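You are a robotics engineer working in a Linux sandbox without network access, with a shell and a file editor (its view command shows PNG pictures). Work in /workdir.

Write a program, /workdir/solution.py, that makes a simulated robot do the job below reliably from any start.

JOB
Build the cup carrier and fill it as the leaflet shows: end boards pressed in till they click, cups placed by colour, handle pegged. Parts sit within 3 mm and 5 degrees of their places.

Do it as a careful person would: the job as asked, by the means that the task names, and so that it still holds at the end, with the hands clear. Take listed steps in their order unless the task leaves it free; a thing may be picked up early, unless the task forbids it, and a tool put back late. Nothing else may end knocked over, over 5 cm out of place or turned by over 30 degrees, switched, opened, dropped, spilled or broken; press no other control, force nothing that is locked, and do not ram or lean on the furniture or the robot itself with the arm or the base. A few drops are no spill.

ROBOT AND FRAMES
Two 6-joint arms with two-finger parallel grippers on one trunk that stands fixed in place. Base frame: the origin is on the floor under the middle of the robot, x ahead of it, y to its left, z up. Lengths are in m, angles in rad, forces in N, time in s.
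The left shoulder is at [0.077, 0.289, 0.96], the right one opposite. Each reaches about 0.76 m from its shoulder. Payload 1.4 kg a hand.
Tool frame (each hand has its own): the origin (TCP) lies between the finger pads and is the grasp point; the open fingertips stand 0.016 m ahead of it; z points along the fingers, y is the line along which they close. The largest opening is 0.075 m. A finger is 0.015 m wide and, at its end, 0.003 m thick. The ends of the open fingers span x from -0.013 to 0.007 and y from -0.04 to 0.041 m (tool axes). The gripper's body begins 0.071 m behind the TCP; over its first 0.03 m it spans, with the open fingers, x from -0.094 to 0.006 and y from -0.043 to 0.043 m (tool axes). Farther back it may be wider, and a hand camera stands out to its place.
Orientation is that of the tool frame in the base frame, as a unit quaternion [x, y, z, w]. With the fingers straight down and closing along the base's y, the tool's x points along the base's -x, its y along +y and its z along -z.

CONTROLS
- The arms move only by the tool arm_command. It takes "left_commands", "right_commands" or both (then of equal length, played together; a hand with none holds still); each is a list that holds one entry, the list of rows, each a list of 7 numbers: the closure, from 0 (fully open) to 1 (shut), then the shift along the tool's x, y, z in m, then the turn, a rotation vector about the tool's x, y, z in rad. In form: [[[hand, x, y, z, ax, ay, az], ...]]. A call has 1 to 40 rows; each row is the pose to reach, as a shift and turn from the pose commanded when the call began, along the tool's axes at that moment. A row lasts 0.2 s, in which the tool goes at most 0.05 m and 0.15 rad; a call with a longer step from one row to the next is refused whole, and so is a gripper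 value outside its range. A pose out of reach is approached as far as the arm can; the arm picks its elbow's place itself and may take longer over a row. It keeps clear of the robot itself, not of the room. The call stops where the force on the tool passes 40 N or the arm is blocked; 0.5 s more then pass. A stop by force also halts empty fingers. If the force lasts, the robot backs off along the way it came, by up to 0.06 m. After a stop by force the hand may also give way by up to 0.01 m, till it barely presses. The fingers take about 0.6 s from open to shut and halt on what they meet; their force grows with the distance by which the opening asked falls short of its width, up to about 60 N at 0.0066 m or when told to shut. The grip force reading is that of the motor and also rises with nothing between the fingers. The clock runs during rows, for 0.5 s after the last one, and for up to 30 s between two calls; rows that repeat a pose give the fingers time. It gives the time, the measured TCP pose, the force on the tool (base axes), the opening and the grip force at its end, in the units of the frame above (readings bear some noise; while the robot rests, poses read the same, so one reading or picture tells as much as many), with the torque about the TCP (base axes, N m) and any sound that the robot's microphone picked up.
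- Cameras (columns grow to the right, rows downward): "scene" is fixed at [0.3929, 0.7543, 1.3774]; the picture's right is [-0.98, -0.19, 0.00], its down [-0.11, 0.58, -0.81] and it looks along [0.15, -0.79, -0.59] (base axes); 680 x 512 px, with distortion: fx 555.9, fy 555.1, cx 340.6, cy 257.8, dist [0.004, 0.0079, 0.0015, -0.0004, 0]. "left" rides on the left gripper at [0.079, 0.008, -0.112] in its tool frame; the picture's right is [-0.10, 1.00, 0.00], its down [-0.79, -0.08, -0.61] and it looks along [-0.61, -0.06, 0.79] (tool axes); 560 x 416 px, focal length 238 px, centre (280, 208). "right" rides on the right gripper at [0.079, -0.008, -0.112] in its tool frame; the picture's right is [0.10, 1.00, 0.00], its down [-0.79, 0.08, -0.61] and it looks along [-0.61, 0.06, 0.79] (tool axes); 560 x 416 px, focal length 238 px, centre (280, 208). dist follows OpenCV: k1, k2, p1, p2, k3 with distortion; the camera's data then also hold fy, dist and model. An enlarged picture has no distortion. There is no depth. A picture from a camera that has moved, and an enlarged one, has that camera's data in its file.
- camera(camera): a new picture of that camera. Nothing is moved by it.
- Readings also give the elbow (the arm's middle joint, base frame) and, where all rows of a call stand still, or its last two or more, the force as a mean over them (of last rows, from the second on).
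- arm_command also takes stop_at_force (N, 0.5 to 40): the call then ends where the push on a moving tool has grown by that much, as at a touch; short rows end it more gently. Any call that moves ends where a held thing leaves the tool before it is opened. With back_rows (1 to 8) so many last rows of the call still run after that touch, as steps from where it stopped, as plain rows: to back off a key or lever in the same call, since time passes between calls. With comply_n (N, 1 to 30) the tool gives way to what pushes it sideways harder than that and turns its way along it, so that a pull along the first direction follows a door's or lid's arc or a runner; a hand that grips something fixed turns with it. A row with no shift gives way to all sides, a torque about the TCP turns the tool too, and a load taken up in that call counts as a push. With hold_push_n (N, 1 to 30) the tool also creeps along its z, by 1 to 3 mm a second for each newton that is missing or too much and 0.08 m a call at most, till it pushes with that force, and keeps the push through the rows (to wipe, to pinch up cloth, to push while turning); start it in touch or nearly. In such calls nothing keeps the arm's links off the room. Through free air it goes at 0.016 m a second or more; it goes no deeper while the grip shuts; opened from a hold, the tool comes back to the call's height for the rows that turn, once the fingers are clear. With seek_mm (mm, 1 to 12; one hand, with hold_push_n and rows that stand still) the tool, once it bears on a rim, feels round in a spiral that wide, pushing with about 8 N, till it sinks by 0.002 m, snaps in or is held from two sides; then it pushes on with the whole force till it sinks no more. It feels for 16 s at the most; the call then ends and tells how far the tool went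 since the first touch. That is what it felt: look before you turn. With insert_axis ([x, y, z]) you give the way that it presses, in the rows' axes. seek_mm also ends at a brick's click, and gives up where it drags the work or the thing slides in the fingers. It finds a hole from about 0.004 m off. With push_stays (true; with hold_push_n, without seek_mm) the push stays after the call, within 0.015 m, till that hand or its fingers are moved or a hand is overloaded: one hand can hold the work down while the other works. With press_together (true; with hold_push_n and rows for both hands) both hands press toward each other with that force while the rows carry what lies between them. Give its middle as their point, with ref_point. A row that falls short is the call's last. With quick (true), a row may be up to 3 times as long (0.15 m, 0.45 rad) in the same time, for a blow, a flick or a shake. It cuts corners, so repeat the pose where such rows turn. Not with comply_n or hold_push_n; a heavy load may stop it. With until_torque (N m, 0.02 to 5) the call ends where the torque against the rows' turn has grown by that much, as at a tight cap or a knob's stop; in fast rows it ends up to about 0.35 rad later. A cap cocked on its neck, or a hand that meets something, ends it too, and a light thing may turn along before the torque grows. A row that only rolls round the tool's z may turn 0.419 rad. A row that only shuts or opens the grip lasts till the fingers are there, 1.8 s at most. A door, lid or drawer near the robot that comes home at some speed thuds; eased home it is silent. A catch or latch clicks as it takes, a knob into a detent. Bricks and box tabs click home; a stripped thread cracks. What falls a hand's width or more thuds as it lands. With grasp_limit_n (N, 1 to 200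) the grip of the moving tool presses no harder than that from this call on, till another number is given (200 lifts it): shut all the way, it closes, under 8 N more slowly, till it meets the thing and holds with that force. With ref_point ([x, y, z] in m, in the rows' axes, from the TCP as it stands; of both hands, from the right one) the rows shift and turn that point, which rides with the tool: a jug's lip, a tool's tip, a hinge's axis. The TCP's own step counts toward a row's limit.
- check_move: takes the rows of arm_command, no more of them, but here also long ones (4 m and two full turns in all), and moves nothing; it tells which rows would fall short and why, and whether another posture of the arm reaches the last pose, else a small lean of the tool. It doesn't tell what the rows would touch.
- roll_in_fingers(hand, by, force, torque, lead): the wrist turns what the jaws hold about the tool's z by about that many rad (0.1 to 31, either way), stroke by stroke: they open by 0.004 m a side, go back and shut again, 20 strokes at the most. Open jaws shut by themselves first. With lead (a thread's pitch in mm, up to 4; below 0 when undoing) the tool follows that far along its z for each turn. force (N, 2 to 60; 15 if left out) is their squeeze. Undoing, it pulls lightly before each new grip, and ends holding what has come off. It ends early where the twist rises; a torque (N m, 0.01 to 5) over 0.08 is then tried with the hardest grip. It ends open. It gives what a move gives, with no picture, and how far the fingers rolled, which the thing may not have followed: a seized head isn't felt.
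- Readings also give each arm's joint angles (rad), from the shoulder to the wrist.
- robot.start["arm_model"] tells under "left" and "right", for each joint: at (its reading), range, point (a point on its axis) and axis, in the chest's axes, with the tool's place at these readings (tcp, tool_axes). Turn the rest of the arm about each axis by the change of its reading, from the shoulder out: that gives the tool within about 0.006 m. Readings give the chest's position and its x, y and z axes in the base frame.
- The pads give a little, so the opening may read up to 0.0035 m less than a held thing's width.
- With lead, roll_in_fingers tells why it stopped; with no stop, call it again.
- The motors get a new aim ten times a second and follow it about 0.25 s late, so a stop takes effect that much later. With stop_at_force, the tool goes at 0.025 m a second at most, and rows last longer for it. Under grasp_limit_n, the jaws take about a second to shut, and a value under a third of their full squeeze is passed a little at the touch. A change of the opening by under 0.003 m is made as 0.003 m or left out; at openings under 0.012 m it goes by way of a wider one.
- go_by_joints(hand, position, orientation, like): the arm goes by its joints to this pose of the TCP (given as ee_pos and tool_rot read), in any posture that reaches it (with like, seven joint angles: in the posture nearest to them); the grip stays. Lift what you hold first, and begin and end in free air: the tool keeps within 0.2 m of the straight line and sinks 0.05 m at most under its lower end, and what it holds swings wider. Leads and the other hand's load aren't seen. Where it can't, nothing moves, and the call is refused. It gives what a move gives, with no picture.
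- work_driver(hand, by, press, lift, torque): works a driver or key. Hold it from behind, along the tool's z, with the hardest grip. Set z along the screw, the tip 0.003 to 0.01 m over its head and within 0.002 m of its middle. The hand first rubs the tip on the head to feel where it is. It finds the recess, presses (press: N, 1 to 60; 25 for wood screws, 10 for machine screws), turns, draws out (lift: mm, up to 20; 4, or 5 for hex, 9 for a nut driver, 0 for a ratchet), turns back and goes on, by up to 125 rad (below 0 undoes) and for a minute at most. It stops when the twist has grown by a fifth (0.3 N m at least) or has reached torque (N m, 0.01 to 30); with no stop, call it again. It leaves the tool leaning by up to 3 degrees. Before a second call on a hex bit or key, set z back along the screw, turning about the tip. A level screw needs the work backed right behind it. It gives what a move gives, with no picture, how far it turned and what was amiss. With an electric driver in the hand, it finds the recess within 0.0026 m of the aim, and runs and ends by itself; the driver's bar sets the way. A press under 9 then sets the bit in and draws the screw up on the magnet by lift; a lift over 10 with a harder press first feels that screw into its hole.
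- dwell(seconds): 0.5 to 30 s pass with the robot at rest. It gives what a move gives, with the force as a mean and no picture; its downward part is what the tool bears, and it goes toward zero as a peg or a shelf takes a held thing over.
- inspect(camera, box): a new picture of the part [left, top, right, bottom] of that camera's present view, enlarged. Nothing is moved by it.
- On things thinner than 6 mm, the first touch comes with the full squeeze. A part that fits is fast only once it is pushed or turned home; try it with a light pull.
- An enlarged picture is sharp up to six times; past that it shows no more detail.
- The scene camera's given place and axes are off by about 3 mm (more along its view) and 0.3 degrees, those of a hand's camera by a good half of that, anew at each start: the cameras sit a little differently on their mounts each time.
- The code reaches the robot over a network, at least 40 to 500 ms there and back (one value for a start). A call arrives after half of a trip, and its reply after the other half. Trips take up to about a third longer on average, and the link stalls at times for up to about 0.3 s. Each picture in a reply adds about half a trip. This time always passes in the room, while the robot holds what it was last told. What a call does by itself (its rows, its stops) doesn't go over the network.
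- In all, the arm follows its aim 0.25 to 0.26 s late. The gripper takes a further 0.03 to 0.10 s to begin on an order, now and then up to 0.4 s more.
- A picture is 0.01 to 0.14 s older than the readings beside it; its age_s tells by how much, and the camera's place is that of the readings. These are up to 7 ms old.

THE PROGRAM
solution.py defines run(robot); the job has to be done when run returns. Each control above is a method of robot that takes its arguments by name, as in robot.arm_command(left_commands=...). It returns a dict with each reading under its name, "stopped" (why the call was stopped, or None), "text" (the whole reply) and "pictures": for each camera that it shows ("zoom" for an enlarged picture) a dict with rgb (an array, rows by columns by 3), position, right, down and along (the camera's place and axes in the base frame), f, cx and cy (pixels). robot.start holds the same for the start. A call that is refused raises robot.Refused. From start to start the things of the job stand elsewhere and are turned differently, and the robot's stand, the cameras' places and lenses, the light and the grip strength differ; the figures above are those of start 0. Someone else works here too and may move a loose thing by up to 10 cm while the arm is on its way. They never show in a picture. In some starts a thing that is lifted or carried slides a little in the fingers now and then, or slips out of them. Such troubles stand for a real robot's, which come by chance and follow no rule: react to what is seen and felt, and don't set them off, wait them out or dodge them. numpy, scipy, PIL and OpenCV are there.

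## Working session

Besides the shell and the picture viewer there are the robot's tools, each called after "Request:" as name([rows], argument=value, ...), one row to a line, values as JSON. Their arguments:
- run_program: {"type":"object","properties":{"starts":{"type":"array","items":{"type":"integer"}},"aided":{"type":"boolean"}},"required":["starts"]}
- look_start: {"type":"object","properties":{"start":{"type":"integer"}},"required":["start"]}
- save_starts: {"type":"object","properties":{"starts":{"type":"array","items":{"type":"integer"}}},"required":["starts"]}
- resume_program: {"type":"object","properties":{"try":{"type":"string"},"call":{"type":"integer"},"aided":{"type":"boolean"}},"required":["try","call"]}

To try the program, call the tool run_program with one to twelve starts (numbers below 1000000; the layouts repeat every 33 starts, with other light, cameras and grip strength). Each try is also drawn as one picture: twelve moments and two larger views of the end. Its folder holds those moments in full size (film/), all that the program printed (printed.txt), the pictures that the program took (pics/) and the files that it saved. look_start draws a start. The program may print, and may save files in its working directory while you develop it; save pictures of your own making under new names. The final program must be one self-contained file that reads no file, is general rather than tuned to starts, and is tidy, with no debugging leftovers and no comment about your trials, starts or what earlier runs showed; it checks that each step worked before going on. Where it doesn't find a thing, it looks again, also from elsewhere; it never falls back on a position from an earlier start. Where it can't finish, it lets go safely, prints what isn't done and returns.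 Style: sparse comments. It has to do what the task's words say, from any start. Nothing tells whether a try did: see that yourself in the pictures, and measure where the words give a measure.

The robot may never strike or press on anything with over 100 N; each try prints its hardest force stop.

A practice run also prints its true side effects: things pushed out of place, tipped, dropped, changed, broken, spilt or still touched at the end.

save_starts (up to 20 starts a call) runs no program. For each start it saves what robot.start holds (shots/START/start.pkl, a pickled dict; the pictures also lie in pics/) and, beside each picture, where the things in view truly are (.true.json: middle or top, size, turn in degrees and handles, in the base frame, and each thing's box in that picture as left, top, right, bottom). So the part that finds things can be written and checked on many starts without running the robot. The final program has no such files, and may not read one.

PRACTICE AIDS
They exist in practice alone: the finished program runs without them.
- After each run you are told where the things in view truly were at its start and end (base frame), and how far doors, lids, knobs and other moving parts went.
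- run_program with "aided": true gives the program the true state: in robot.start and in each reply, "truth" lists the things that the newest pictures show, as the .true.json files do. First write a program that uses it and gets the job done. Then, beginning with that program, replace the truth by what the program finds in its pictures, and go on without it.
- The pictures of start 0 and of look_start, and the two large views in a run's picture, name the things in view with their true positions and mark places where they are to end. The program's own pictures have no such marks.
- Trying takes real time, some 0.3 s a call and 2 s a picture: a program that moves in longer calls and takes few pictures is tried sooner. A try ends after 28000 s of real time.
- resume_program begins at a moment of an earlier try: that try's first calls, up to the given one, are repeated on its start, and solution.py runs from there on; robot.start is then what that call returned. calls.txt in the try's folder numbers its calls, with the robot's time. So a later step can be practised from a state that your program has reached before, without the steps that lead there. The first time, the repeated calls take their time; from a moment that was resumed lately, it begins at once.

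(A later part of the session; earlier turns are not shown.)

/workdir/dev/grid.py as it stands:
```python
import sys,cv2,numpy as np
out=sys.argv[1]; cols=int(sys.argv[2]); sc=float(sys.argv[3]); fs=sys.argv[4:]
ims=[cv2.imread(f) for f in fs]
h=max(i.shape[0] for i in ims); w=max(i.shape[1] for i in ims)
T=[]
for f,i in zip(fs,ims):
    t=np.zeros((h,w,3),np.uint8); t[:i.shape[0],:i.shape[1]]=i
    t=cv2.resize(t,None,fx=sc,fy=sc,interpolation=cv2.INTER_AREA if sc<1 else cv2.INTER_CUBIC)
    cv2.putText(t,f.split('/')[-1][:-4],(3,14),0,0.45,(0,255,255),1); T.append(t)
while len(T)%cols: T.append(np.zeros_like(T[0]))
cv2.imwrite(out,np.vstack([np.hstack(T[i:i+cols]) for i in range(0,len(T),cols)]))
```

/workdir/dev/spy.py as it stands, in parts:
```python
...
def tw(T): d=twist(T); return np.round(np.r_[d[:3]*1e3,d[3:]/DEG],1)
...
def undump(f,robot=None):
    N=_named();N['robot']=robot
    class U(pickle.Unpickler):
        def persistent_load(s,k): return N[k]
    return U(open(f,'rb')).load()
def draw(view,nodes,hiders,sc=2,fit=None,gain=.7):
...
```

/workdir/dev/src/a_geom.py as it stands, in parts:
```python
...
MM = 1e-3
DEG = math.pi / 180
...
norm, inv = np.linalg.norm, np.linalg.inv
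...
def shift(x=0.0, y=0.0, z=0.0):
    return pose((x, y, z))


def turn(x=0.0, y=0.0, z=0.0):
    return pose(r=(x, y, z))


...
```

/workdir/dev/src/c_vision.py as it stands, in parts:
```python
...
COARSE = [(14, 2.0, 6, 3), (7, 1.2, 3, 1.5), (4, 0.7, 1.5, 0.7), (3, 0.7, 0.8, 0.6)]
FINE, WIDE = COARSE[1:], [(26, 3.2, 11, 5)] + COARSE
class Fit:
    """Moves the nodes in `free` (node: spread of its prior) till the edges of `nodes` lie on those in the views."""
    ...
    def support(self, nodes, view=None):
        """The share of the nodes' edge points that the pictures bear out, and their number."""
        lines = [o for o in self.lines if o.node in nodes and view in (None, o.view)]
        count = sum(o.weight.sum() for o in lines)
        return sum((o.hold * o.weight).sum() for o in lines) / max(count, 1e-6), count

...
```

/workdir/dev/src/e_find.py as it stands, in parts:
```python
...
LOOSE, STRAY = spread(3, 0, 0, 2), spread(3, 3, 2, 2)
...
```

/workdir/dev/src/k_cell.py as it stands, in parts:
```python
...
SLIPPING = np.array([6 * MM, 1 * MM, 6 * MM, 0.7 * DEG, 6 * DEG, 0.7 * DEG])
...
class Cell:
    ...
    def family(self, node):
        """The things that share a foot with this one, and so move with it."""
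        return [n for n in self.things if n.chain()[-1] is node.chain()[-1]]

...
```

View /workdir/dev/v/a.png

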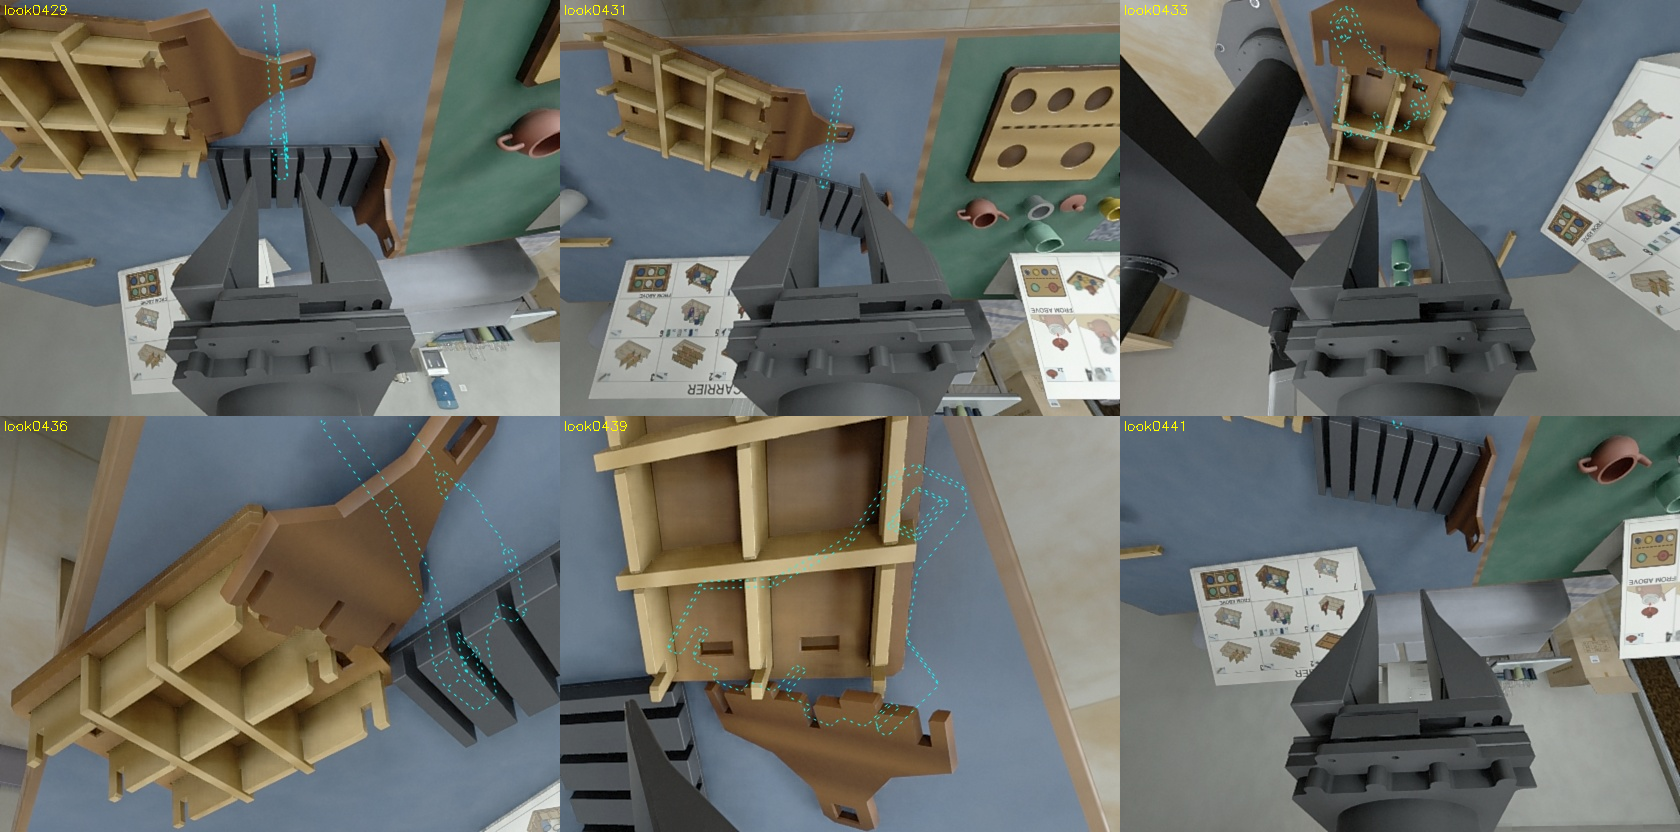

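View /workdir/runs/027_start4/film.png

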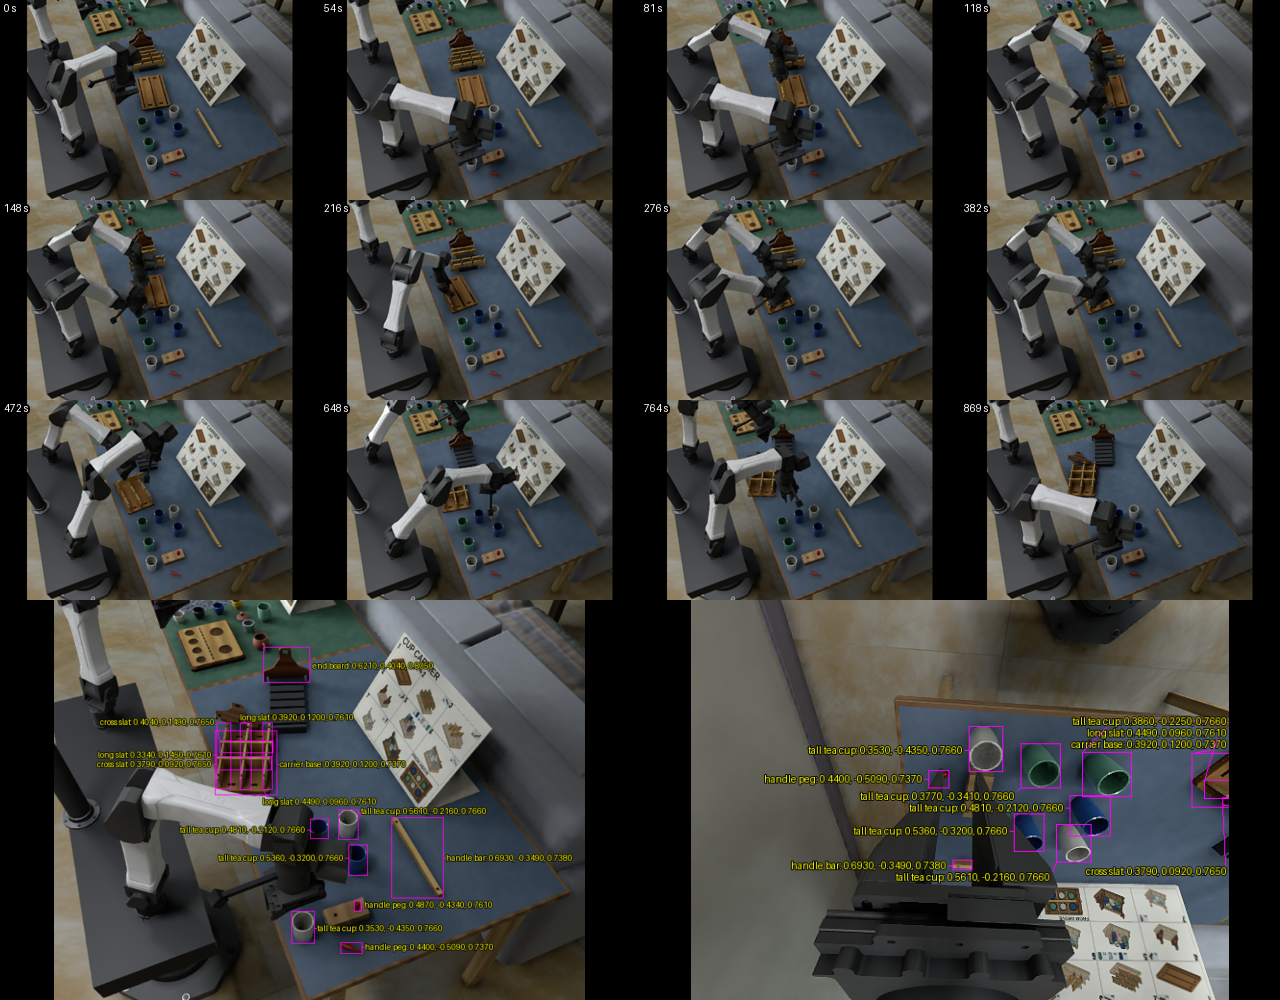

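```bash
cd /workdir/dev; cat dbg.py; cat > t80.py <<'E'
from dbg import *
import sys
for n in (414,422):
    job,views,sights,subject,guesses=undump(f'/workdir/runs/027_start4/look{n:04d}.pkl')
    fam=job.family(job.base)
    free={h.tool:h.tool.play for h,_ in sights}; free[job.base.parent]=LOOSE
    b={k:k.T for k in free}
    fit=Fit(views,fam,fam+[subject],free,WIDE)
    print([round(fit.support(fam,v)[0],2) for v in views],[tw(inv(b[k])@k.T) for k in free])
    seat=subject.parent;res=[]
    t=time.time()
    for x in (-14,0,14):
      for z in (0,13,26):
        for a in (-35,-18,-7,0,7,18,35):
            g=shift(x*MM,0,(10+z)*MM)@turn(y=a*DEG)@shift(z=-10*MM)
            seat.T=seat.seat@g
            f=Fit(views,[subject],fam+[subject],{seat:SLIPPING},COARSE,{seat:seat.T})
            res.append((f.support([subject])[0],(x,z,a),seat.T,[round(f.support([subject],v)[0],2) for v in views]))
    res.sort(key=lambda r:-r[0])
    for r in res[:6]: print(round(r[0],2),r[1],tw(r[2]),r[3])
    print(time.time()-t)
    seat.T=res[0][2]
    ims=[draw(v,fam+[subject],fam+[subject],2) for v in views]
    cv2.imwrite(f'v/b{n}.png',np.hstack([cv2.resize(i,(900,668)) for i in ims])[...,::-1])
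E
OMP_NUM_THREADS=1 python t80.py; python grid.py v/a.png 1 1 v/b414.png v/b422.png
```

```text
import glob,pickle,json,sys,time
for f in sorted(glob.glob('/workdir/dev/src/*.py')): exec(compile(open(f).read(),f,'exec'),globals())
exec(open("/workdir/dev/spy.py").read())
np.set_printoptions(precision=4,suppress=True,linewidth=190)
def load(s): return pickle.load(open(f'/workdir/shots/{s}/start.pkl','rb'))
def truth(s):
    T={}
    for c in ['scene','left','right']:
        for t in json.load(open(f'/workdir/shots/{s}/pics/000_{c}.true.json'))['things']: T[(t['name'],tuple(t['centre']))]=t
    return list(T.values())
def tnodes(tr):
    N={}
    g=lambda n:[t for t in tr if t['name']==n]
    t=g('carrier base')[0];N['base']=Node('base',BASE,flat(*t['centre'][:2],t['yaw']*DEG))
    L=g('long slat');C=g('cross slat')
    pts=np.array([t['centre'][:2] for t in sorted(L+C,key=lambda t:t['centre'][1])]);d=unit(pts[-1]-pts[0]);yaw=math.atan2(d[1],d[0])-math.pi/2
    c=pts.mean(0)+d*.036
    N['rack']=Node('rack',RACK,flat(*c,yaw))
    for i,s in enumerate([LONG]*3+[CROSS]*2+[END]*2): N[f'p{i}']=Node(f'p{i}',s,shift(0,(i-3)*.036,.006),N['rack'])
    t=g('handle bar')[0];N['bar']=Node('bar',BAR,flat(*t['centre'][:2],t['yaw']*DEG,.738))
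    for i,t in enumerate(g('tall tea cup')): N[f'c{i}']=Node(f'c{i}',CUPS['white'],flat(*t['centre'][:2],0))
    return N
def grid(ims,cols,f='/workdir/dev/v/a.png'):
    h=max(i.shape[0] for i in ims);w=max(i.shape[1] for i in ims)
    ims=[np.pad(i,((0,h-i.shape[0]),(0,w-i.shape[1]),(0,0))) for i in ims]
    while len(ims)%cols: ims.append(ims[0]*0)
    cv2.imwrite(f,np.vstack([np.hstack(ims[i:i+cols]) for i in range(0,len(ims),cols)])[...,::-1])
[np.float64(0.81), np.float64(0.7)] [array([ 0.2,  4.5, -0.9,  0. , -0.6,  0.1]), array([-3.3, -3.1,  4.7, -0.4, -0.2,  0.5]), array([-14.3,   3.1,   0. ,  -0. ,  -0. ,  -3.1])]
0.72 (14, 26, -7) [12.  -0.1 31.1 -1.5 -0.6  0.8] [np.float64(0.81), np.float64(0.67)]
0.72 (0, 26, 0) [12.  -0.1 31.1 -1.5 -0.6  0.8] [np.float64(0.81), np.float64(0.67)]
0.72 (14, 26, 0) [12.  -0.1 31.1 -1.5 -0.6  0.8] [np.float64(0.81), np.float64(0.67)]
0.69 (0, 26, 7) [11.7 -0.2 31.  -1.5 -0.5  0.9] [np.float64(0.78), np.float64(0.63)]
0.69 (14, 26, 7) [11.7  0.  29.9 -1.5  0.5  0.6] [np.float64(0.81), np.float64(0.61)]
0.61 (14, 13, 0) [10.   0.  25.6 -1.5  3.5  0.7] [np.float64(0.73), np.float64(0.54)]
1.084500789642334
[np.float64(0.76), np.float64(0.63)] [array([-0.6,  0.3,  0.9,  0.1,  0.5,  0.2]), array([ 1.6, -2. ,  2.5,  0.1,  0.5, -0.4]), array([-2.8,  2.2,  0. , -0. , -0. , -0.3])]
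0.71 (0, 26, 18) [ 4.4 -0.2 19.5 -0.9 11.8  0.5] [np.float64(0.84), np.float64(0.64)]
0.71 (0, 13, 18) [ 4.5 -0.2 19.4 -0.9 11.8  0.5] [np.float64(0.84), np.float64(0.63)]
0.71 (14, 13, 7) [ 4.5 -0.2 19.4 -0.9 11.7  0.5] [np.float64(0.83), np.float64(0.63)]
0.68 (14, 26, 7) [ 4.2 -0.4 21.2 -0.9 12.4  0.6] [np.float64(0.82), np.float64(0.59)]
0.64 (0, 26, 7) [ 3.6 -0.3 17.7 -0.8  7.5  0.4] [np.float64(0.8), np.float64(0.53)]
0.63 (0, 13, 7) [ 3.9 -0.2 16.7 -0.8  6.8  0.4] [np.float64(0.79), np.float64(0.53)]
1.0333380699157715
```

View /workdir/dev/v/a.png

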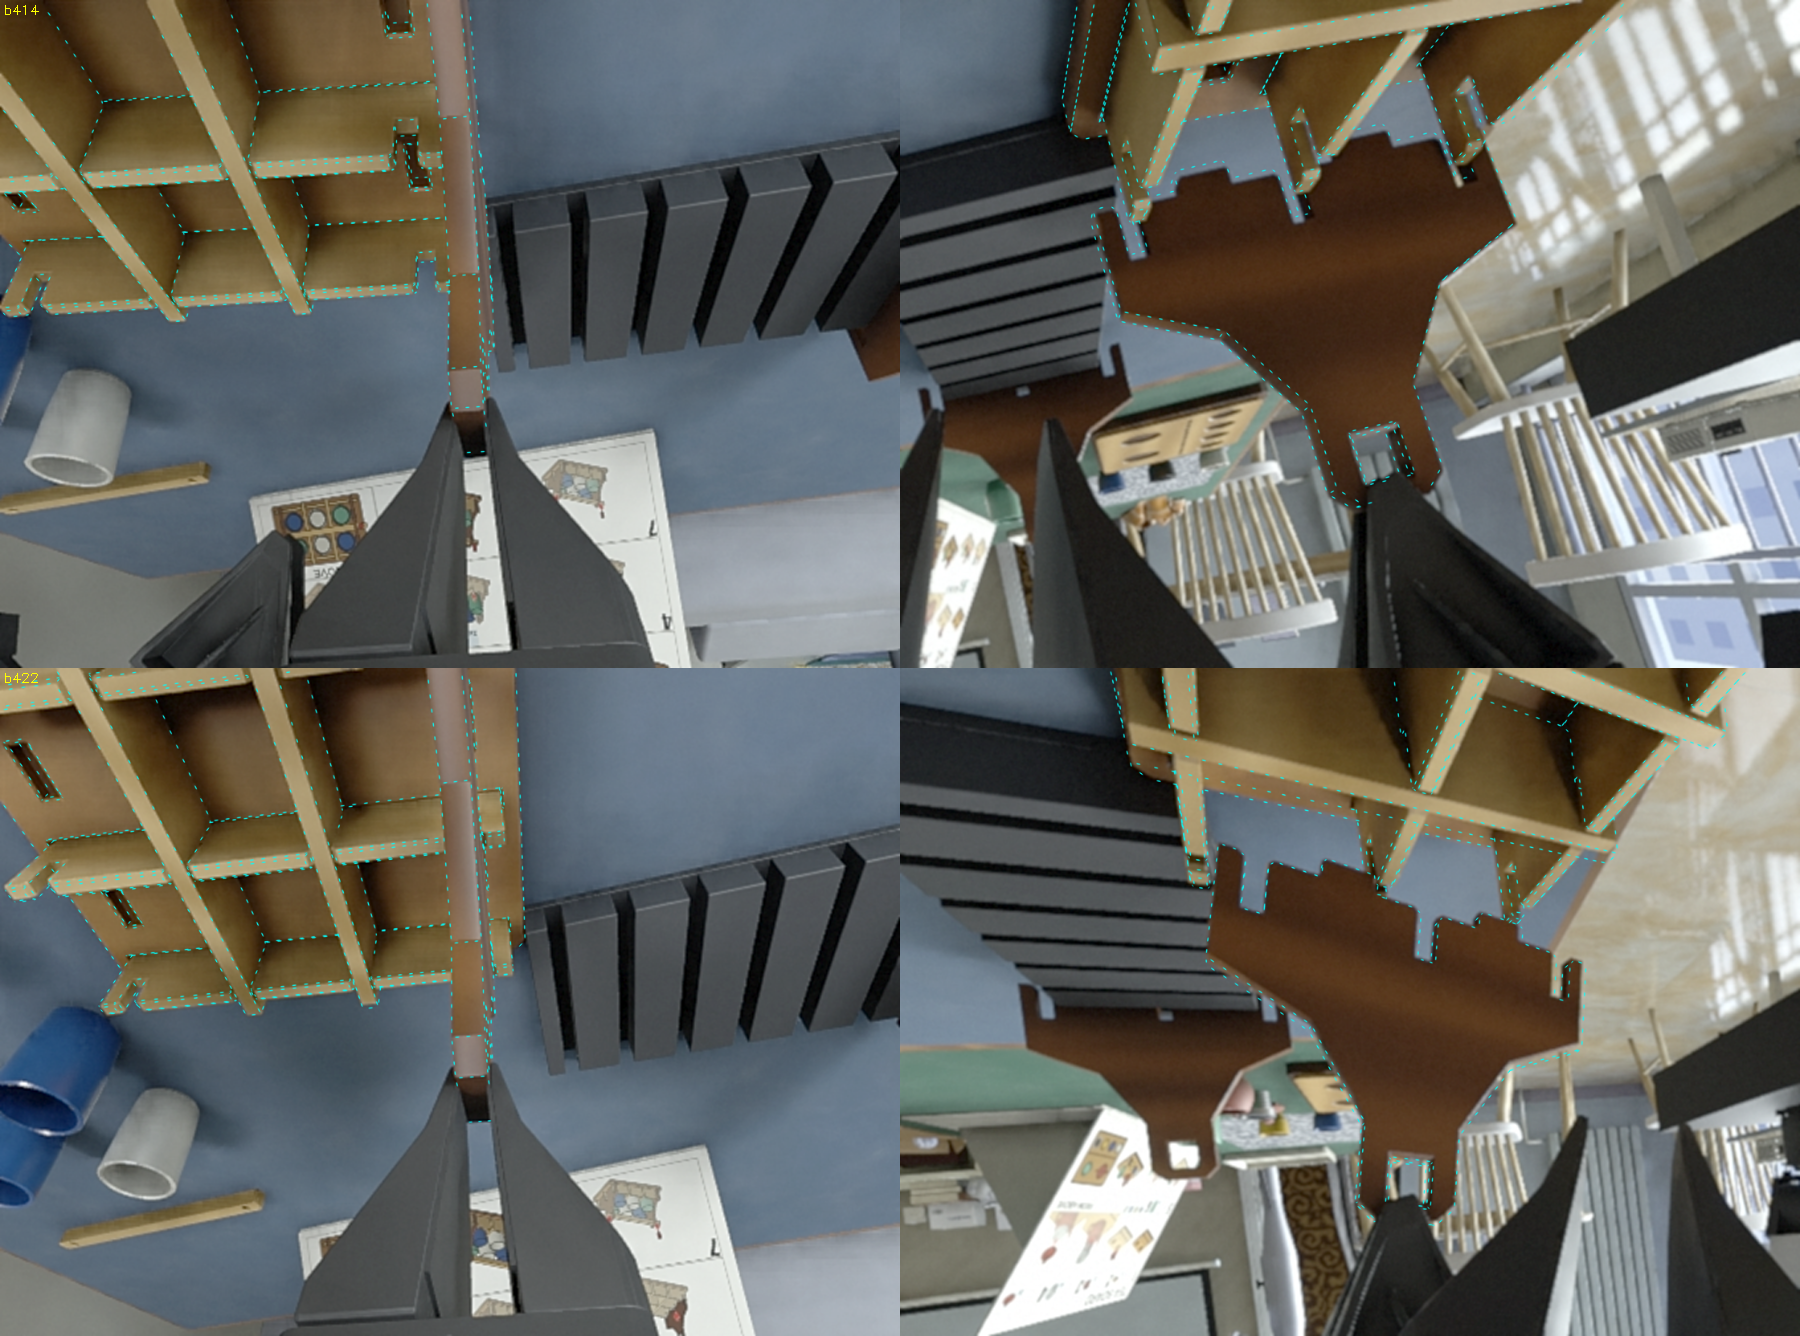

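View /workdir/runs/027_start21/film.png

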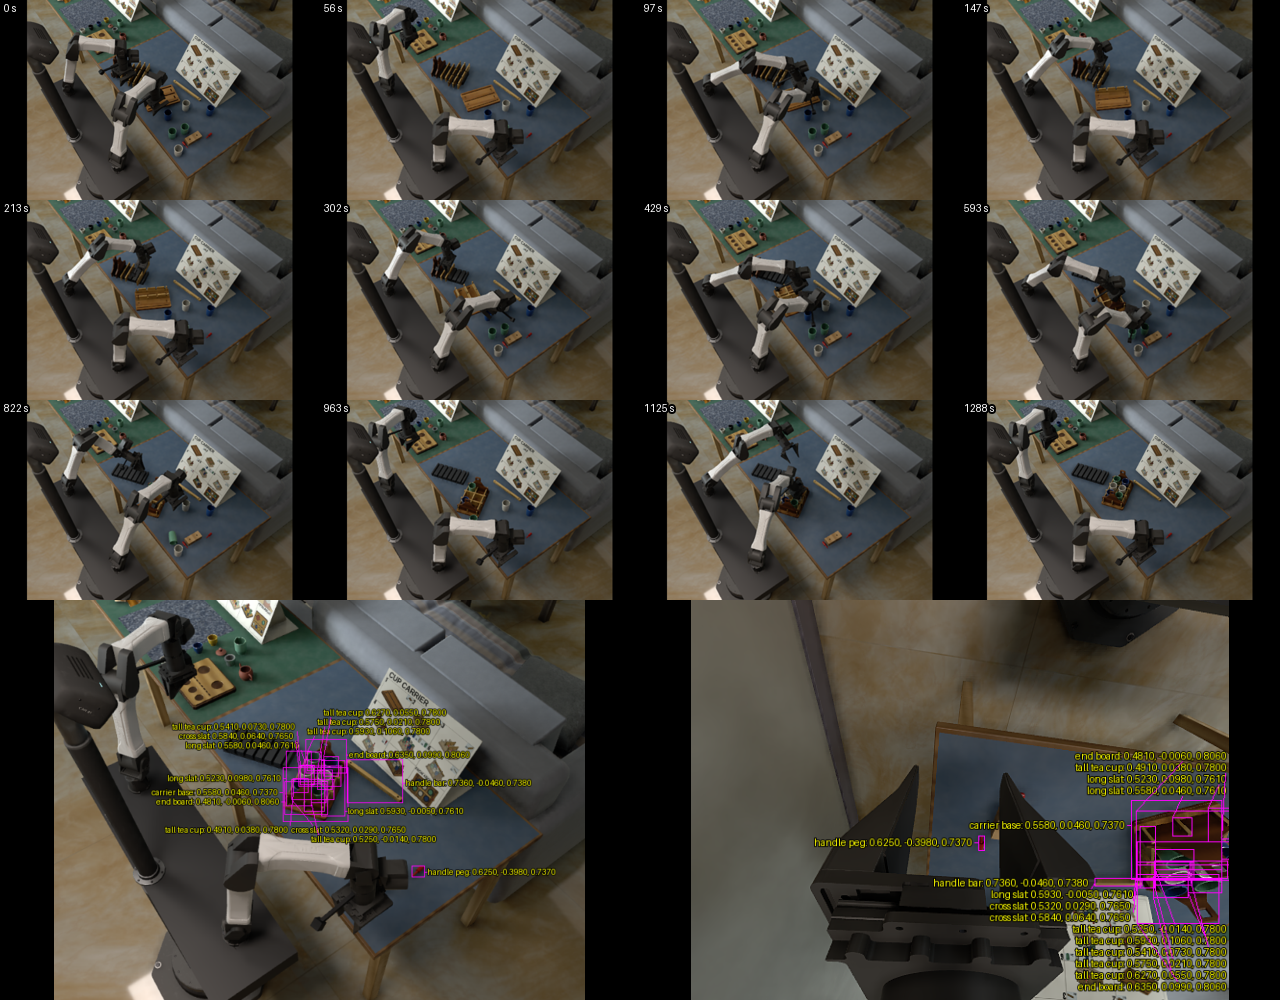

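```bash
cd /workdir/dev; cat off2.py; cat t73.py; head -20 /workdir/runs/027_start21/log.txt | cut -c1-200; sed -n 1,219p src/e_find.py
```

```text
from off import *
VERB=len(sys.argv)>2
if not VERB: spy=lambda *a:None;import dbg;dbg.spy=spy
class Dry(Job):
    def go(s,hand,q):
        s.make_room(hand,[q]);p=s.way_to(hand,q)
        if p is None: s.park(s.other(hand));p=s.way_to(hand,q)
        if p is None: s.out+='(noway)'
        hand.q=hand.goal=q;hand.refresh()
    def park(s,h): h.q=h.goal=backward(h.side,stance(h,PARKED))[0];h.refresh()
    def take(s,part,hand,grasp,pick):
        hand.width=grasp.wide;s.go(hand,pick.joints[-1]);s.c=pick.cost+grasp.cost;part.T=inv(part.parent.world())@hand.tool.T@inv(grasp.T);s.hold(part,hand,grasp);hand.width=grasp.width
    def touch_up(s): return {}
    def put(s,hand,o,seat):
        s.go(hand,o.joints[-1]);p=hand.load;host=s.host(p.shape);p.parent=seat;s.drags=0;p.T=np.eye(4);hand.load=None
        s.out+=f' {p.name}{hand.name[0]}{s.c+o.cost:.0f}'
    def set_down(s,hand,o):
        s.go(hand,o.joints[-1]);p=hand.load;rest=RESTS[p.shape][0][0]
        p.parent=Node('foot',T=flat(*o.part[:2,3],yaw_of(o.part) if p.shape is not PEG else math.atan2(*o.part[1::-1,2])),play=LOOSE);p.T=rest;hand.load=None
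        s.out+=f' ~{p.name}{hand.name[0]}{s.c+o.cost:.0f}'
    def drag(s,handle,hand,grasp,pick,st):
        s.go(hand,pick.joints[-1]);hand.q=hand.joints_for(shift(z=HOVER)@st[-1]@inv(st[0])@pick.part@grasp.T)[0];hand.refresh()
        s.base.parent.T=st[-1];s.out+=f' [{st[-1][0,3]:.2f},{st[-1][1,3]:.2f},{wrap(yaw_of(st[-1])/DEG-90,180)+90:.0f}]'
    def hand_over(s,giver,joints,grasp,spin,start):
        part,taker=giver.load,s.other(giver);s.park(taker);s.go(giver,joints);taker.width=grasp.wide
        if s.way_to(taker,start) is None: s.out+='(noway-taker)'
        taker.q=taker.goal=taker.joints_for(part.world()@spin@grasp.T)[0];taker.refresh();part.T=part.T@spin;s.hold(part,taker,grasp);taker.width=grasp.width
        giver.load=None;giver.width=giver.grasp.wide;giver.q=giver.joints_for(giver.tool.T@shift(z=-HOVER))[0];giver.refresh()
        if s.way_to(giver,backward(giver.side,stance(giver,PARKED))[0]) is None: s.out+='(noway-giver)'
        s.park(giver);s.out+=' HANDOVER'
    def rake(s,bar,hand,joints,T):
        s.go(hand,joints[0]);hand.q=joints[-1];hand.refresh();bar.parent.T=T@inv(bar.T);s.out+=' RAKE'+hand.name[0]
def dry(n):
    H,S=world(n);J=Dry.__new__(Dry);J.hands=H;J.things=S.things;J.base=S.base;J.bar=S.bar
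    E=pickle.load(open('env.pkl','rb'))[n];J.bounds=E['bounds'];J.things.append(loose('leaflet',LEAFLET,E['leaflet']))
    if E['stand'] is not None: J.things.append(loose('stand',STAND,E['stand']))
    if os.path.exists(f'st{n}.pkl'):
        for p,T in zip(S.pegs,[T for k,T in pickle.load(open(f'st{n}.pkl','rb'))['T'] if k=='peg']): p.T=RESTS[PEG][int(T[2,2]>.5)][0];p.parent.T=T@inv(p.T)
    J.home,J.fallen,J.lost=set(),set(),[];J.cups,J.pegs,J.off,J.drags,J.troubles,J.mends=S.cups,S.pegs,{},0,Counter(),Counter();J.steps=[S.plates[:3],S.plates[3:5],S.plates[5:],S.cups,[S.bar],S.pegs];B=S.base.world()
    J.out=f'{n:2d} [{B[0,3]:.2f},{B[1,3]:.2f},{wrap(yaw_of(B)/DEG-90,180)+90:.0f}]';t=time.time()
    try: J.work()
    except Failed as e: J.out+=' FAILED '+str(e)
    print(J.out,f'({time.time()-t:.0f}s)',flush=True);return J
if __name__=='__main__':
    for n in eval(sys.argv[1]): dry(n)
from off2 import *
import off2,dbg
def late(n,place):
    work=Job.work;Job.work=lambda s:None;J=dry(n);Job.work=work
    J.base.parent.T=place;free={k:list(v) for k,v in PLACES.items()}
    for p in [x for st in J.steps[:4] for x in st]:
        p.T=np.eye(4);p.parent=seated(free[p.shape].pop(),J.base,KINDS[p.shape].play)
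    return J
if __name__=='__main__':
  for n,pl in ((3,flat(.42,-.04,85*DEG)),(21,flat(.44,.02,90*DEG)),(4,flat(.4,0,95*DEG))):
    J=late(n,pl);print(J.bounds);t=time.time();J.plan_rake(J.bar);print(time.time()-t)
32 30s calibration [2.7 2.8 2.4 2. ] 20
32 30s calibration [4.4 3.1 2.6 2.5 1.7 2.  1.  3.6 2.2 2.5 0.9 2.7 1.7 0.8] 30
32 30s calibration [4.4 3.1 2.6 2.4 1.8 2.  0.6 3.6 2.2 2.3 1.  2.7 1.7 0.9] 30
32 30s rack 0.8 [0.4906 0.3154 0.74  ]
32 30s leaflet 1.67 [ 0.8739 -0.0406  0.8625]
32 30s green cup 0.85 [ 0.445  -0.2643  0.766 ]
32 30s green cup 0.85 [ 0.5243 -0.2829  0.766 ]
32 30s blue cup 0.79 [ 0.744  -0.2648  0.766 ]
32 30s blue cup 0.76 [ 0.5011 -0.1419  0.766 ]
32 30s white cup 0.85 [ 0.4087 -0.3757  0.766 ]
32 30s white cup 0.84 [ 0.6377 -0.1473  0.766 ]
32 30s handle bar 0.87 [ 0.7385 -0.032   0.738 ]
32 30s peg block 0.85 [ 0.539  -0.3518  0.745 ]
32 30s peg 0.81 [ 0.6346 -0.3877  0.7368]
32 30s peg 0.77 [ 0.4762 -0.3559  0.7368]
32 30s checkpoint
32 30s PLAN long slat left True 3.9 [ -4.8   0.   45.3   0.  160.    0. ] 0.01334207259018487 0.02000612648153905 [0.4456 1.0916 0.9438 0.6945 1.6135 0.1524]
33 56s travel left [0, 2, 2]
36 63s look [1.2] [0.77] 6 [ 0.9 -0.6  0.  -0.3  0.2  0.1] [1.11, 1.07] 0.7 [0.7]
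38 65s look [1.6] [0.76] 14 [ 0.1 -0.3 -0.1 -0.1 -0.   0. ] [1.12, 1.11] 0.71 [0.71]
# ---------------------------------------------------------------- finding things on the table

CELL = 2 * MM
ANYWHERE = np.array([[0.1, -0.76], [1.0, 0.76]])
LOOSE, STRAY = spread(3, 0, 0, 2), spread(3, 3, 2, 2)


def lattice(bounds):
    return np.stack(np.meshgrid(*(np.arange(lo, hi, CELL) for lo, hi in bounds.T), indexing='ij'), -1)


def overhead(views, hue, spots, z, known):
    """A map of the level z: 1 where the views show the hue, -1 where they show another, 0 where unseen."""
    total, weight = np.zeros((2,) + spots.shape[:2], np.float32)
    for view in views:
        T = inv(view.eye.world())
        P = (spots @ T[:3, :2].T + (T[:3, 2] * z + T[:3, 3])).astype(np.float32)
        uv = view.pixels(P).astype(np.float32)
        free = 1 - view.cover(known).astype(np.float32)
        score = (2 * hue_score(view.tone(0.7), hue) - 1) * free
        w = (P[..., 2] > 0.05) * (0.4 / norm(P, axis=-1)) ** 3
        total += w * cv2.remap(score.astype(np.float32), uv, None, cv2.INTER_LINEAR)
        weight += w * cv2.remap(free, uv, None, cv2.INTER_LINEAR)
    return total / (weight + 0.02)


def table_bounds(views):
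    spots = lattice(ANYWHERE)
    cloth = ndimage.binary_opening(overhead(views, 'cloth', spots, TABLE, []) > 0.3, np.ones((7, 7)))
    labels, count = ndimage.label(cloth)
    if not count:
        raise Failed('the table is not in sight')
    sizes = np.bincount(labels.ravel())[1:]
    return np.percentile(spots[np.isin(labels, 1 + np.flatnonzero(sizes > 0.3 * sizes.max()))], [0.2, 99.8], axis=0)


def footprint(root, nodes):
    quads = np.vstack([apply(inv(root.world()) @ n.world(), n.shape.quads) for n in nodes])[..., 1::-1] / CELL
    half = int(norm(quads, axis=-1).max()) + 7
    inner = np.zeros((2 * half + 1,) * 2, np.uint8)
    for quad in np.round((quads + half) * 16).astype(np.int32):
        cv2.fillConvexPoly(inner, quad, 1, shift=4)
    inner = ndimage.binary_fill_holes(inner)
    away = ndimage.distance_transform_edt(~inner)
    ring = (away > 1) & (away < 5.5)
    return (inner / inner.sum() - 0.7 * ring / ring.sum()).astype(np.float32), half


def likely_places(views, root, nodes, known, bounds, level, period):
    """Poses on the table at which the nodes' footprint stands out, best first."""
    template, half = footprint(root, nodes)
    spots = lattice(bounds + [[-half * CELL], [half * CELL]])
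    hue = nodes[0].shape.hue
    seen = overhead(views, hue, spots, TABLE + level,
                    [n for n in known if n.shape.hue == hue or corners(n)[:, 2].max() > TABLE + level])
    best, yaws = np.full((2,) + seen.shape, -1, np.float32)
    for yaw in np.arange(0, period + 1e-6, min(2.5 / half, 0.26)):
        M = cv2.getRotationMatrix2D((half, half), yaw / DEG, 1)
        score = cv2.filter2D(seen, -1, cv2.warpAffine(template, M, template.shape))
        yaws[score > best] = yaw
        best = np.maximum(best, score)
    best[((spots < bounds[0]) | (spots > bounds[1])).any(-1)] = -1
    while best.max() > 0.35:
        k = np.unravel_index(best.argmax(), best.shape)
        yield flat(*spots[k], yaws[k])
        best[norm(spots - spots[k], axis=-1) < 0.014] = -1


def evidence(views, nodes, hiders, fit):
    """From 0 to 1: how well edges and hues bear the nodes out; blur takes some of the hue from a small thing."""
    areas, hues = np.transpose([v.shows(n, hiders) for v in views for n in nodes])
    share, count = fit.support(nodes)
    gain = 1.2 + 7 / math.sqrt(areas.max() + 50)
    return share * min(1, gain * hues.sum() / (areas.sum() + 1e-6)) * count / (count + 2)


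def weigh(views, root, nodes, known, play):
    """Fits nodes that ride on `root` to the views that show them best, and tells the evidence for them."""
    hiders = known + nodes
    chosen = sorted(views, key=lambda v: -v.shows(nodes[len(nodes) // 2], hiders)[0])[:4]
    eyes = {v.eye: v.eye.T for v in chosen if len(chosen) > 1}
    fit = Fit(chosen, nodes, hiders, {root: play, **dict.fromkeys(eyes, spread(1.5, 1.5, 0.4, 0.4))})
    worth = evidence(chosen, nodes, hiders, fit)
    settle(eyes)
    taken = any(n.shape is k.shape and norm(n.middle() - k.middle()) < 0.9 * min(n.shape.hi - n.shape.lo)
                for n in nodes for k in known)
    return 0.0 if taken else worth


def search(views, root, nodes, known, bounds, level, period, play=spread(8, 0, 0, 5), count=5):
    """Puts `root` where the views show its nodes best, and tells the evidence for that."""
    best = 0.0, root.T
    for place in itertools.islice(likely_places(views, root, nodes, known, bounds, level, period), count):
        for yaw in (0, math.pi)[:1 + (period > math.pi)]:
            root.T = place @ turn(z=yaw)
            best = max(best, (weigh(views, root, nodes, known, play), root.T), key=first)
    root.T = best[1]
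    return best[0]


class Traces:
    """The patches of a hue and the edges in a view that the known things don't account for."""

    def __init__(self, view, hue, known, bounds):
        self.view, self.from_world = view, inv(view.eye.world())
        P = apply(self.from_world, np.vstack([n.dots() for n in known]))
        P = P[view.inside(view.pixels(P)) & (P[:, 2] > 0.02)]
        depth, fresh = np.ones((2, *view.rgb.shape[:2]), np.float32)
        np.minimum.at(depth, tuple(np.round(view.pixels(P)).astype(int).T[::-1]), P[:, 2])
        depth = cv2.erode(depth, np.ones((5, 5))) * (1 - view.cover([]))
        for line in (Outline(view, n, known, 2) for n in known):
            fresh[tuple(np.round(line.locate()).astype(int).T[::-1])] = 0
        down, right = np.gradient(view.tone(0.7), axis=(0, 1))
        edges = ((right + 1j * down) ** 2).mean(2)
        strength, own = abs(edges) ** 0.5, hue_score(view.tone(0.7), hue)
        spots = view.on_level(np.indices(view.size).T, TABLE)[..., :2]
        plain = ((spots > bounds[0] + 0.006) & (spots < bounds[1] - 0.006)).all(-1)
        plain = plain * (1 - view.cover([n for n in known if n.shape is LEAFLET]))
        edges *= (ramp(strength - ndimage.gaussian_filter(strength, 2.5), 0.002, 0.025) / (abs(edges) + 1e-9)
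                  * cv2.erode(fresh, np.ones((4, 4))) * own.clip(0.3) * plain)
        area = own * (1 + plain * (1 - view.cover([n for n in known if n.shape.hue == hue]))) - 1
        self.depth, self.maps = depth, np.dstack([area, edges.real, edges.imag])

    def blur(self, sigma):
        maps = cv2.GaussianBlur(self.maps.astype(np.float32), (0, 0), sigma) * np.float32([1, sigma + 1, sigma + 1])
        self.blurred = np.dstack([maps, self.depth])

    def score(self, poses, marks):
        """How much of the traces a part would account for at each pose; marks are (point, two normals, way)."""
        T = (self.from_world @ poses).astype(np.float32)
        P, n1, n2, way = (np.einsum('pij,kj->pki', T[:, :3, :3], m, optimize=True) for m in marks)
        P += T[:, None, :3, 3]
        uv, z = self.view.pixels(P), np.maximum(P[..., 2], 0.1)
        area, cos, sin, depth = np.moveaxis(sample(self.blurred, uv), -1, 0)
        front = np.maximum(-np.minimum((n1 * P).sum(-1), (n2 * P).sum(-1)), 0)
        u, v = np.moveaxis(way[..., :2] - way[..., 2:] * P[..., :2] / z[..., None], -1, 0)
        along = (cos * (v * v - u * u) - 2 * sin * u * v) / (np.hypot(u, v) + 1e-9)
        worth = np.where(marks[3].any(1), (front > 0) * along, area * front / z) / z
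        return (worth * (self.view.inside(uv) & (z < depth + 0.01))).sum(1)


def marks_on(shape, random, count=120):
    """Sample points on the faces and on the sharp edges of a shape, weighted by what they stand for."""
    k = random.choice(len(shape.dots), count)
    faces = shape.dots[k], *[shape.facing[k] * len(shape.dots) * (3.5 * MM) ** 2 / count] * 2, 0 * shape.dots[k]
    length = norm(shape.b - shape.a, axis=1) * shape.sharp
    k = random.choice(len(length), count, p=length / length.sum())
    way = (shape.b - shape.a)[k]
    edges = (shape.a[k] + way * random.random((count, 1)), shape.n1[k], shape.n2[k],
             unit(way) * length.sum() * EDGE_WORTH / count)
    return np.concatenate([faces, edges], 1).astype(np.float32)


EDGE_WORTH = 5 * MM


def jolted(poses, centre, shifts, turns):
    moves = np.tile(np.eye(4), (len(poses), 1, 1))
    moves[:, :3, :3] = Rotation.from_rotvec(turns).as_matrix()
    moves[:, :3, 3] = centre + shifts - moves[:, :3, :3] @ centre
    return poses @ moves


def fallen_poses(views, part, known, bounds, count=8000):
    """Poses in which a part may have come to rest, best first: many guesses, each of which climbs by itself."""
    shape, random = part.shape, np.random.default_rng(len(views))
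    traces, marks = [Traces(view, shape.hue, known, bounds) for view in views], marks_on(shape, random)
    X = np.vstack([n.dots() for n in known if n.shape is not LEAFLET])
    tops = np.full((300, 400), TABLE)
    np.maximum.at(tops, tuple(((X[:, :2] - ANYWHERE[0]) / 0.004).astype(int).clip(0, [299, 399]).T), X[:, 2])

    def judge(poses):
        X = np.einsum('pij,kj->pki', poses[:, :3, :3], marks[0], optimize=True) + poses[:, None, :3, 3]
        cells = ((X[..., :2] - ANYWHERE[0]) / 0.004).astype(int).clip(0, [299, 399])
        drop = np.minimum(X[..., 2].min(1) - TABLE, np.maximum((X[..., 2] - tops[cells[..., 0], cells[..., 1]]).min(1), 0))
        poses[:, 2, 3] -= drop
        return sum(t.score(poses, marks) for t in traces)

    poses = np.tile(part.world(), (count, 1, 1))
    level = Rotation.from_euler('yxz', np.c_[random.integers(4, size=(count, 2)) * math.pi / 2, random.uniform(0, 7, count)])
    poses[::2, :3, :3] = level.as_matrix()[::2]
    poses[:, :3, 3] = part.middle() - poses[:, :3, :3] @ shape.centre
    wildness = random.random((count, 1)) ** 2
    poses[:, :3, 3] += random.normal(size=(count, 3)) * (0.1 * wildness + 0.01 * EZ)
    poses = jolted(poses, shape.centre, 0, random.normal(size=(count, 3)) * wildness * random.random((count, 1)))
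    for sigma, keep, rounds in ((4, 800, 16), (2.5, 250, 40), (1.3, 80, 80)):
        for t in traces:
            t.blur(sigma)
        worth = judge(poses)
        poses, worth = poses[np.argsort(-worth)[:keep]], -np.sort(-worth)[:keep]
        for _ in range(rounds):
            d = random.normal(size=(keep, 6)) * (random.random((keep, 6)) < 0.4) * sigma * 7 ** random.random((keep, 1)) * MM
            turns = d[:, 3:] / (shape.radius ** 2 - ((shape.hi - shape.lo) / 2) ** 2) ** 0.5
            turns[:, 0] += math.pi / 2 * random.integers(4, size=keep) * (random.random(keep) < 0.1)
            trial = jolted(poses, shape.centre, d[:, :3], turns)
            gain = judge(trial) - worth
            poses[gain > 0], worth = trial[gain > 0], worth + np.maximum(gain, 0)
    spy('fallen', (-np.sort(-worth)[:50:5] * 1e3).round(1))  #DBG
    while worth.max() > 0:
        best = poses[worth.argmax()]
        yield best
        worth[norm(apply(inv(best), poses[:, :3, :3] @ shape.centre + poses[:, :3, 3]) - shape.centre, axis=1) < 0.005] = 0


def comb(views, part, known, bounds):
    """Looks for a part that may lie anyhow near where it was; tells the evidence for the pose that it gives it."""
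    best, foot, centre = (0.0, part.world()), part.parent, part.shape.centre
    candidates = list(itertools.islice(fallen_poses([v for v in views if v.zoom == 1], part, known, bounds), 4))
    part.T, foot.play = np.eye(4), STRAY
    for T, roll in itertools.product(candidates, range(0, 360, 90 if part.shape is BAR else 180)):
        foot.T = T @ pose(centre) @ turn(x=roll * DEG) @ pose(-centre)
        best = max(best, (weigh(views, foot, [part], known, 2 * STRAY), foot.T), key=first)
    foot.T = best[1]
    up = foot.T[2, :3]
    if abs(up).max() > 0.996 and part.shape.hue == 'wood' and corners(part)[:, 2].min() < TABLE + 4 * MM:
        part.T = pose(r=foot.T[:3, :3]) @ pose(r=np.cross(np.round(up), up))
        part.T[2, 3] = -corners(part, part.T)[:, 2].min()
        foot.T, foot.play = flat(*foot.T[:2, 3], 0), LOOSE
    return best[0]
```

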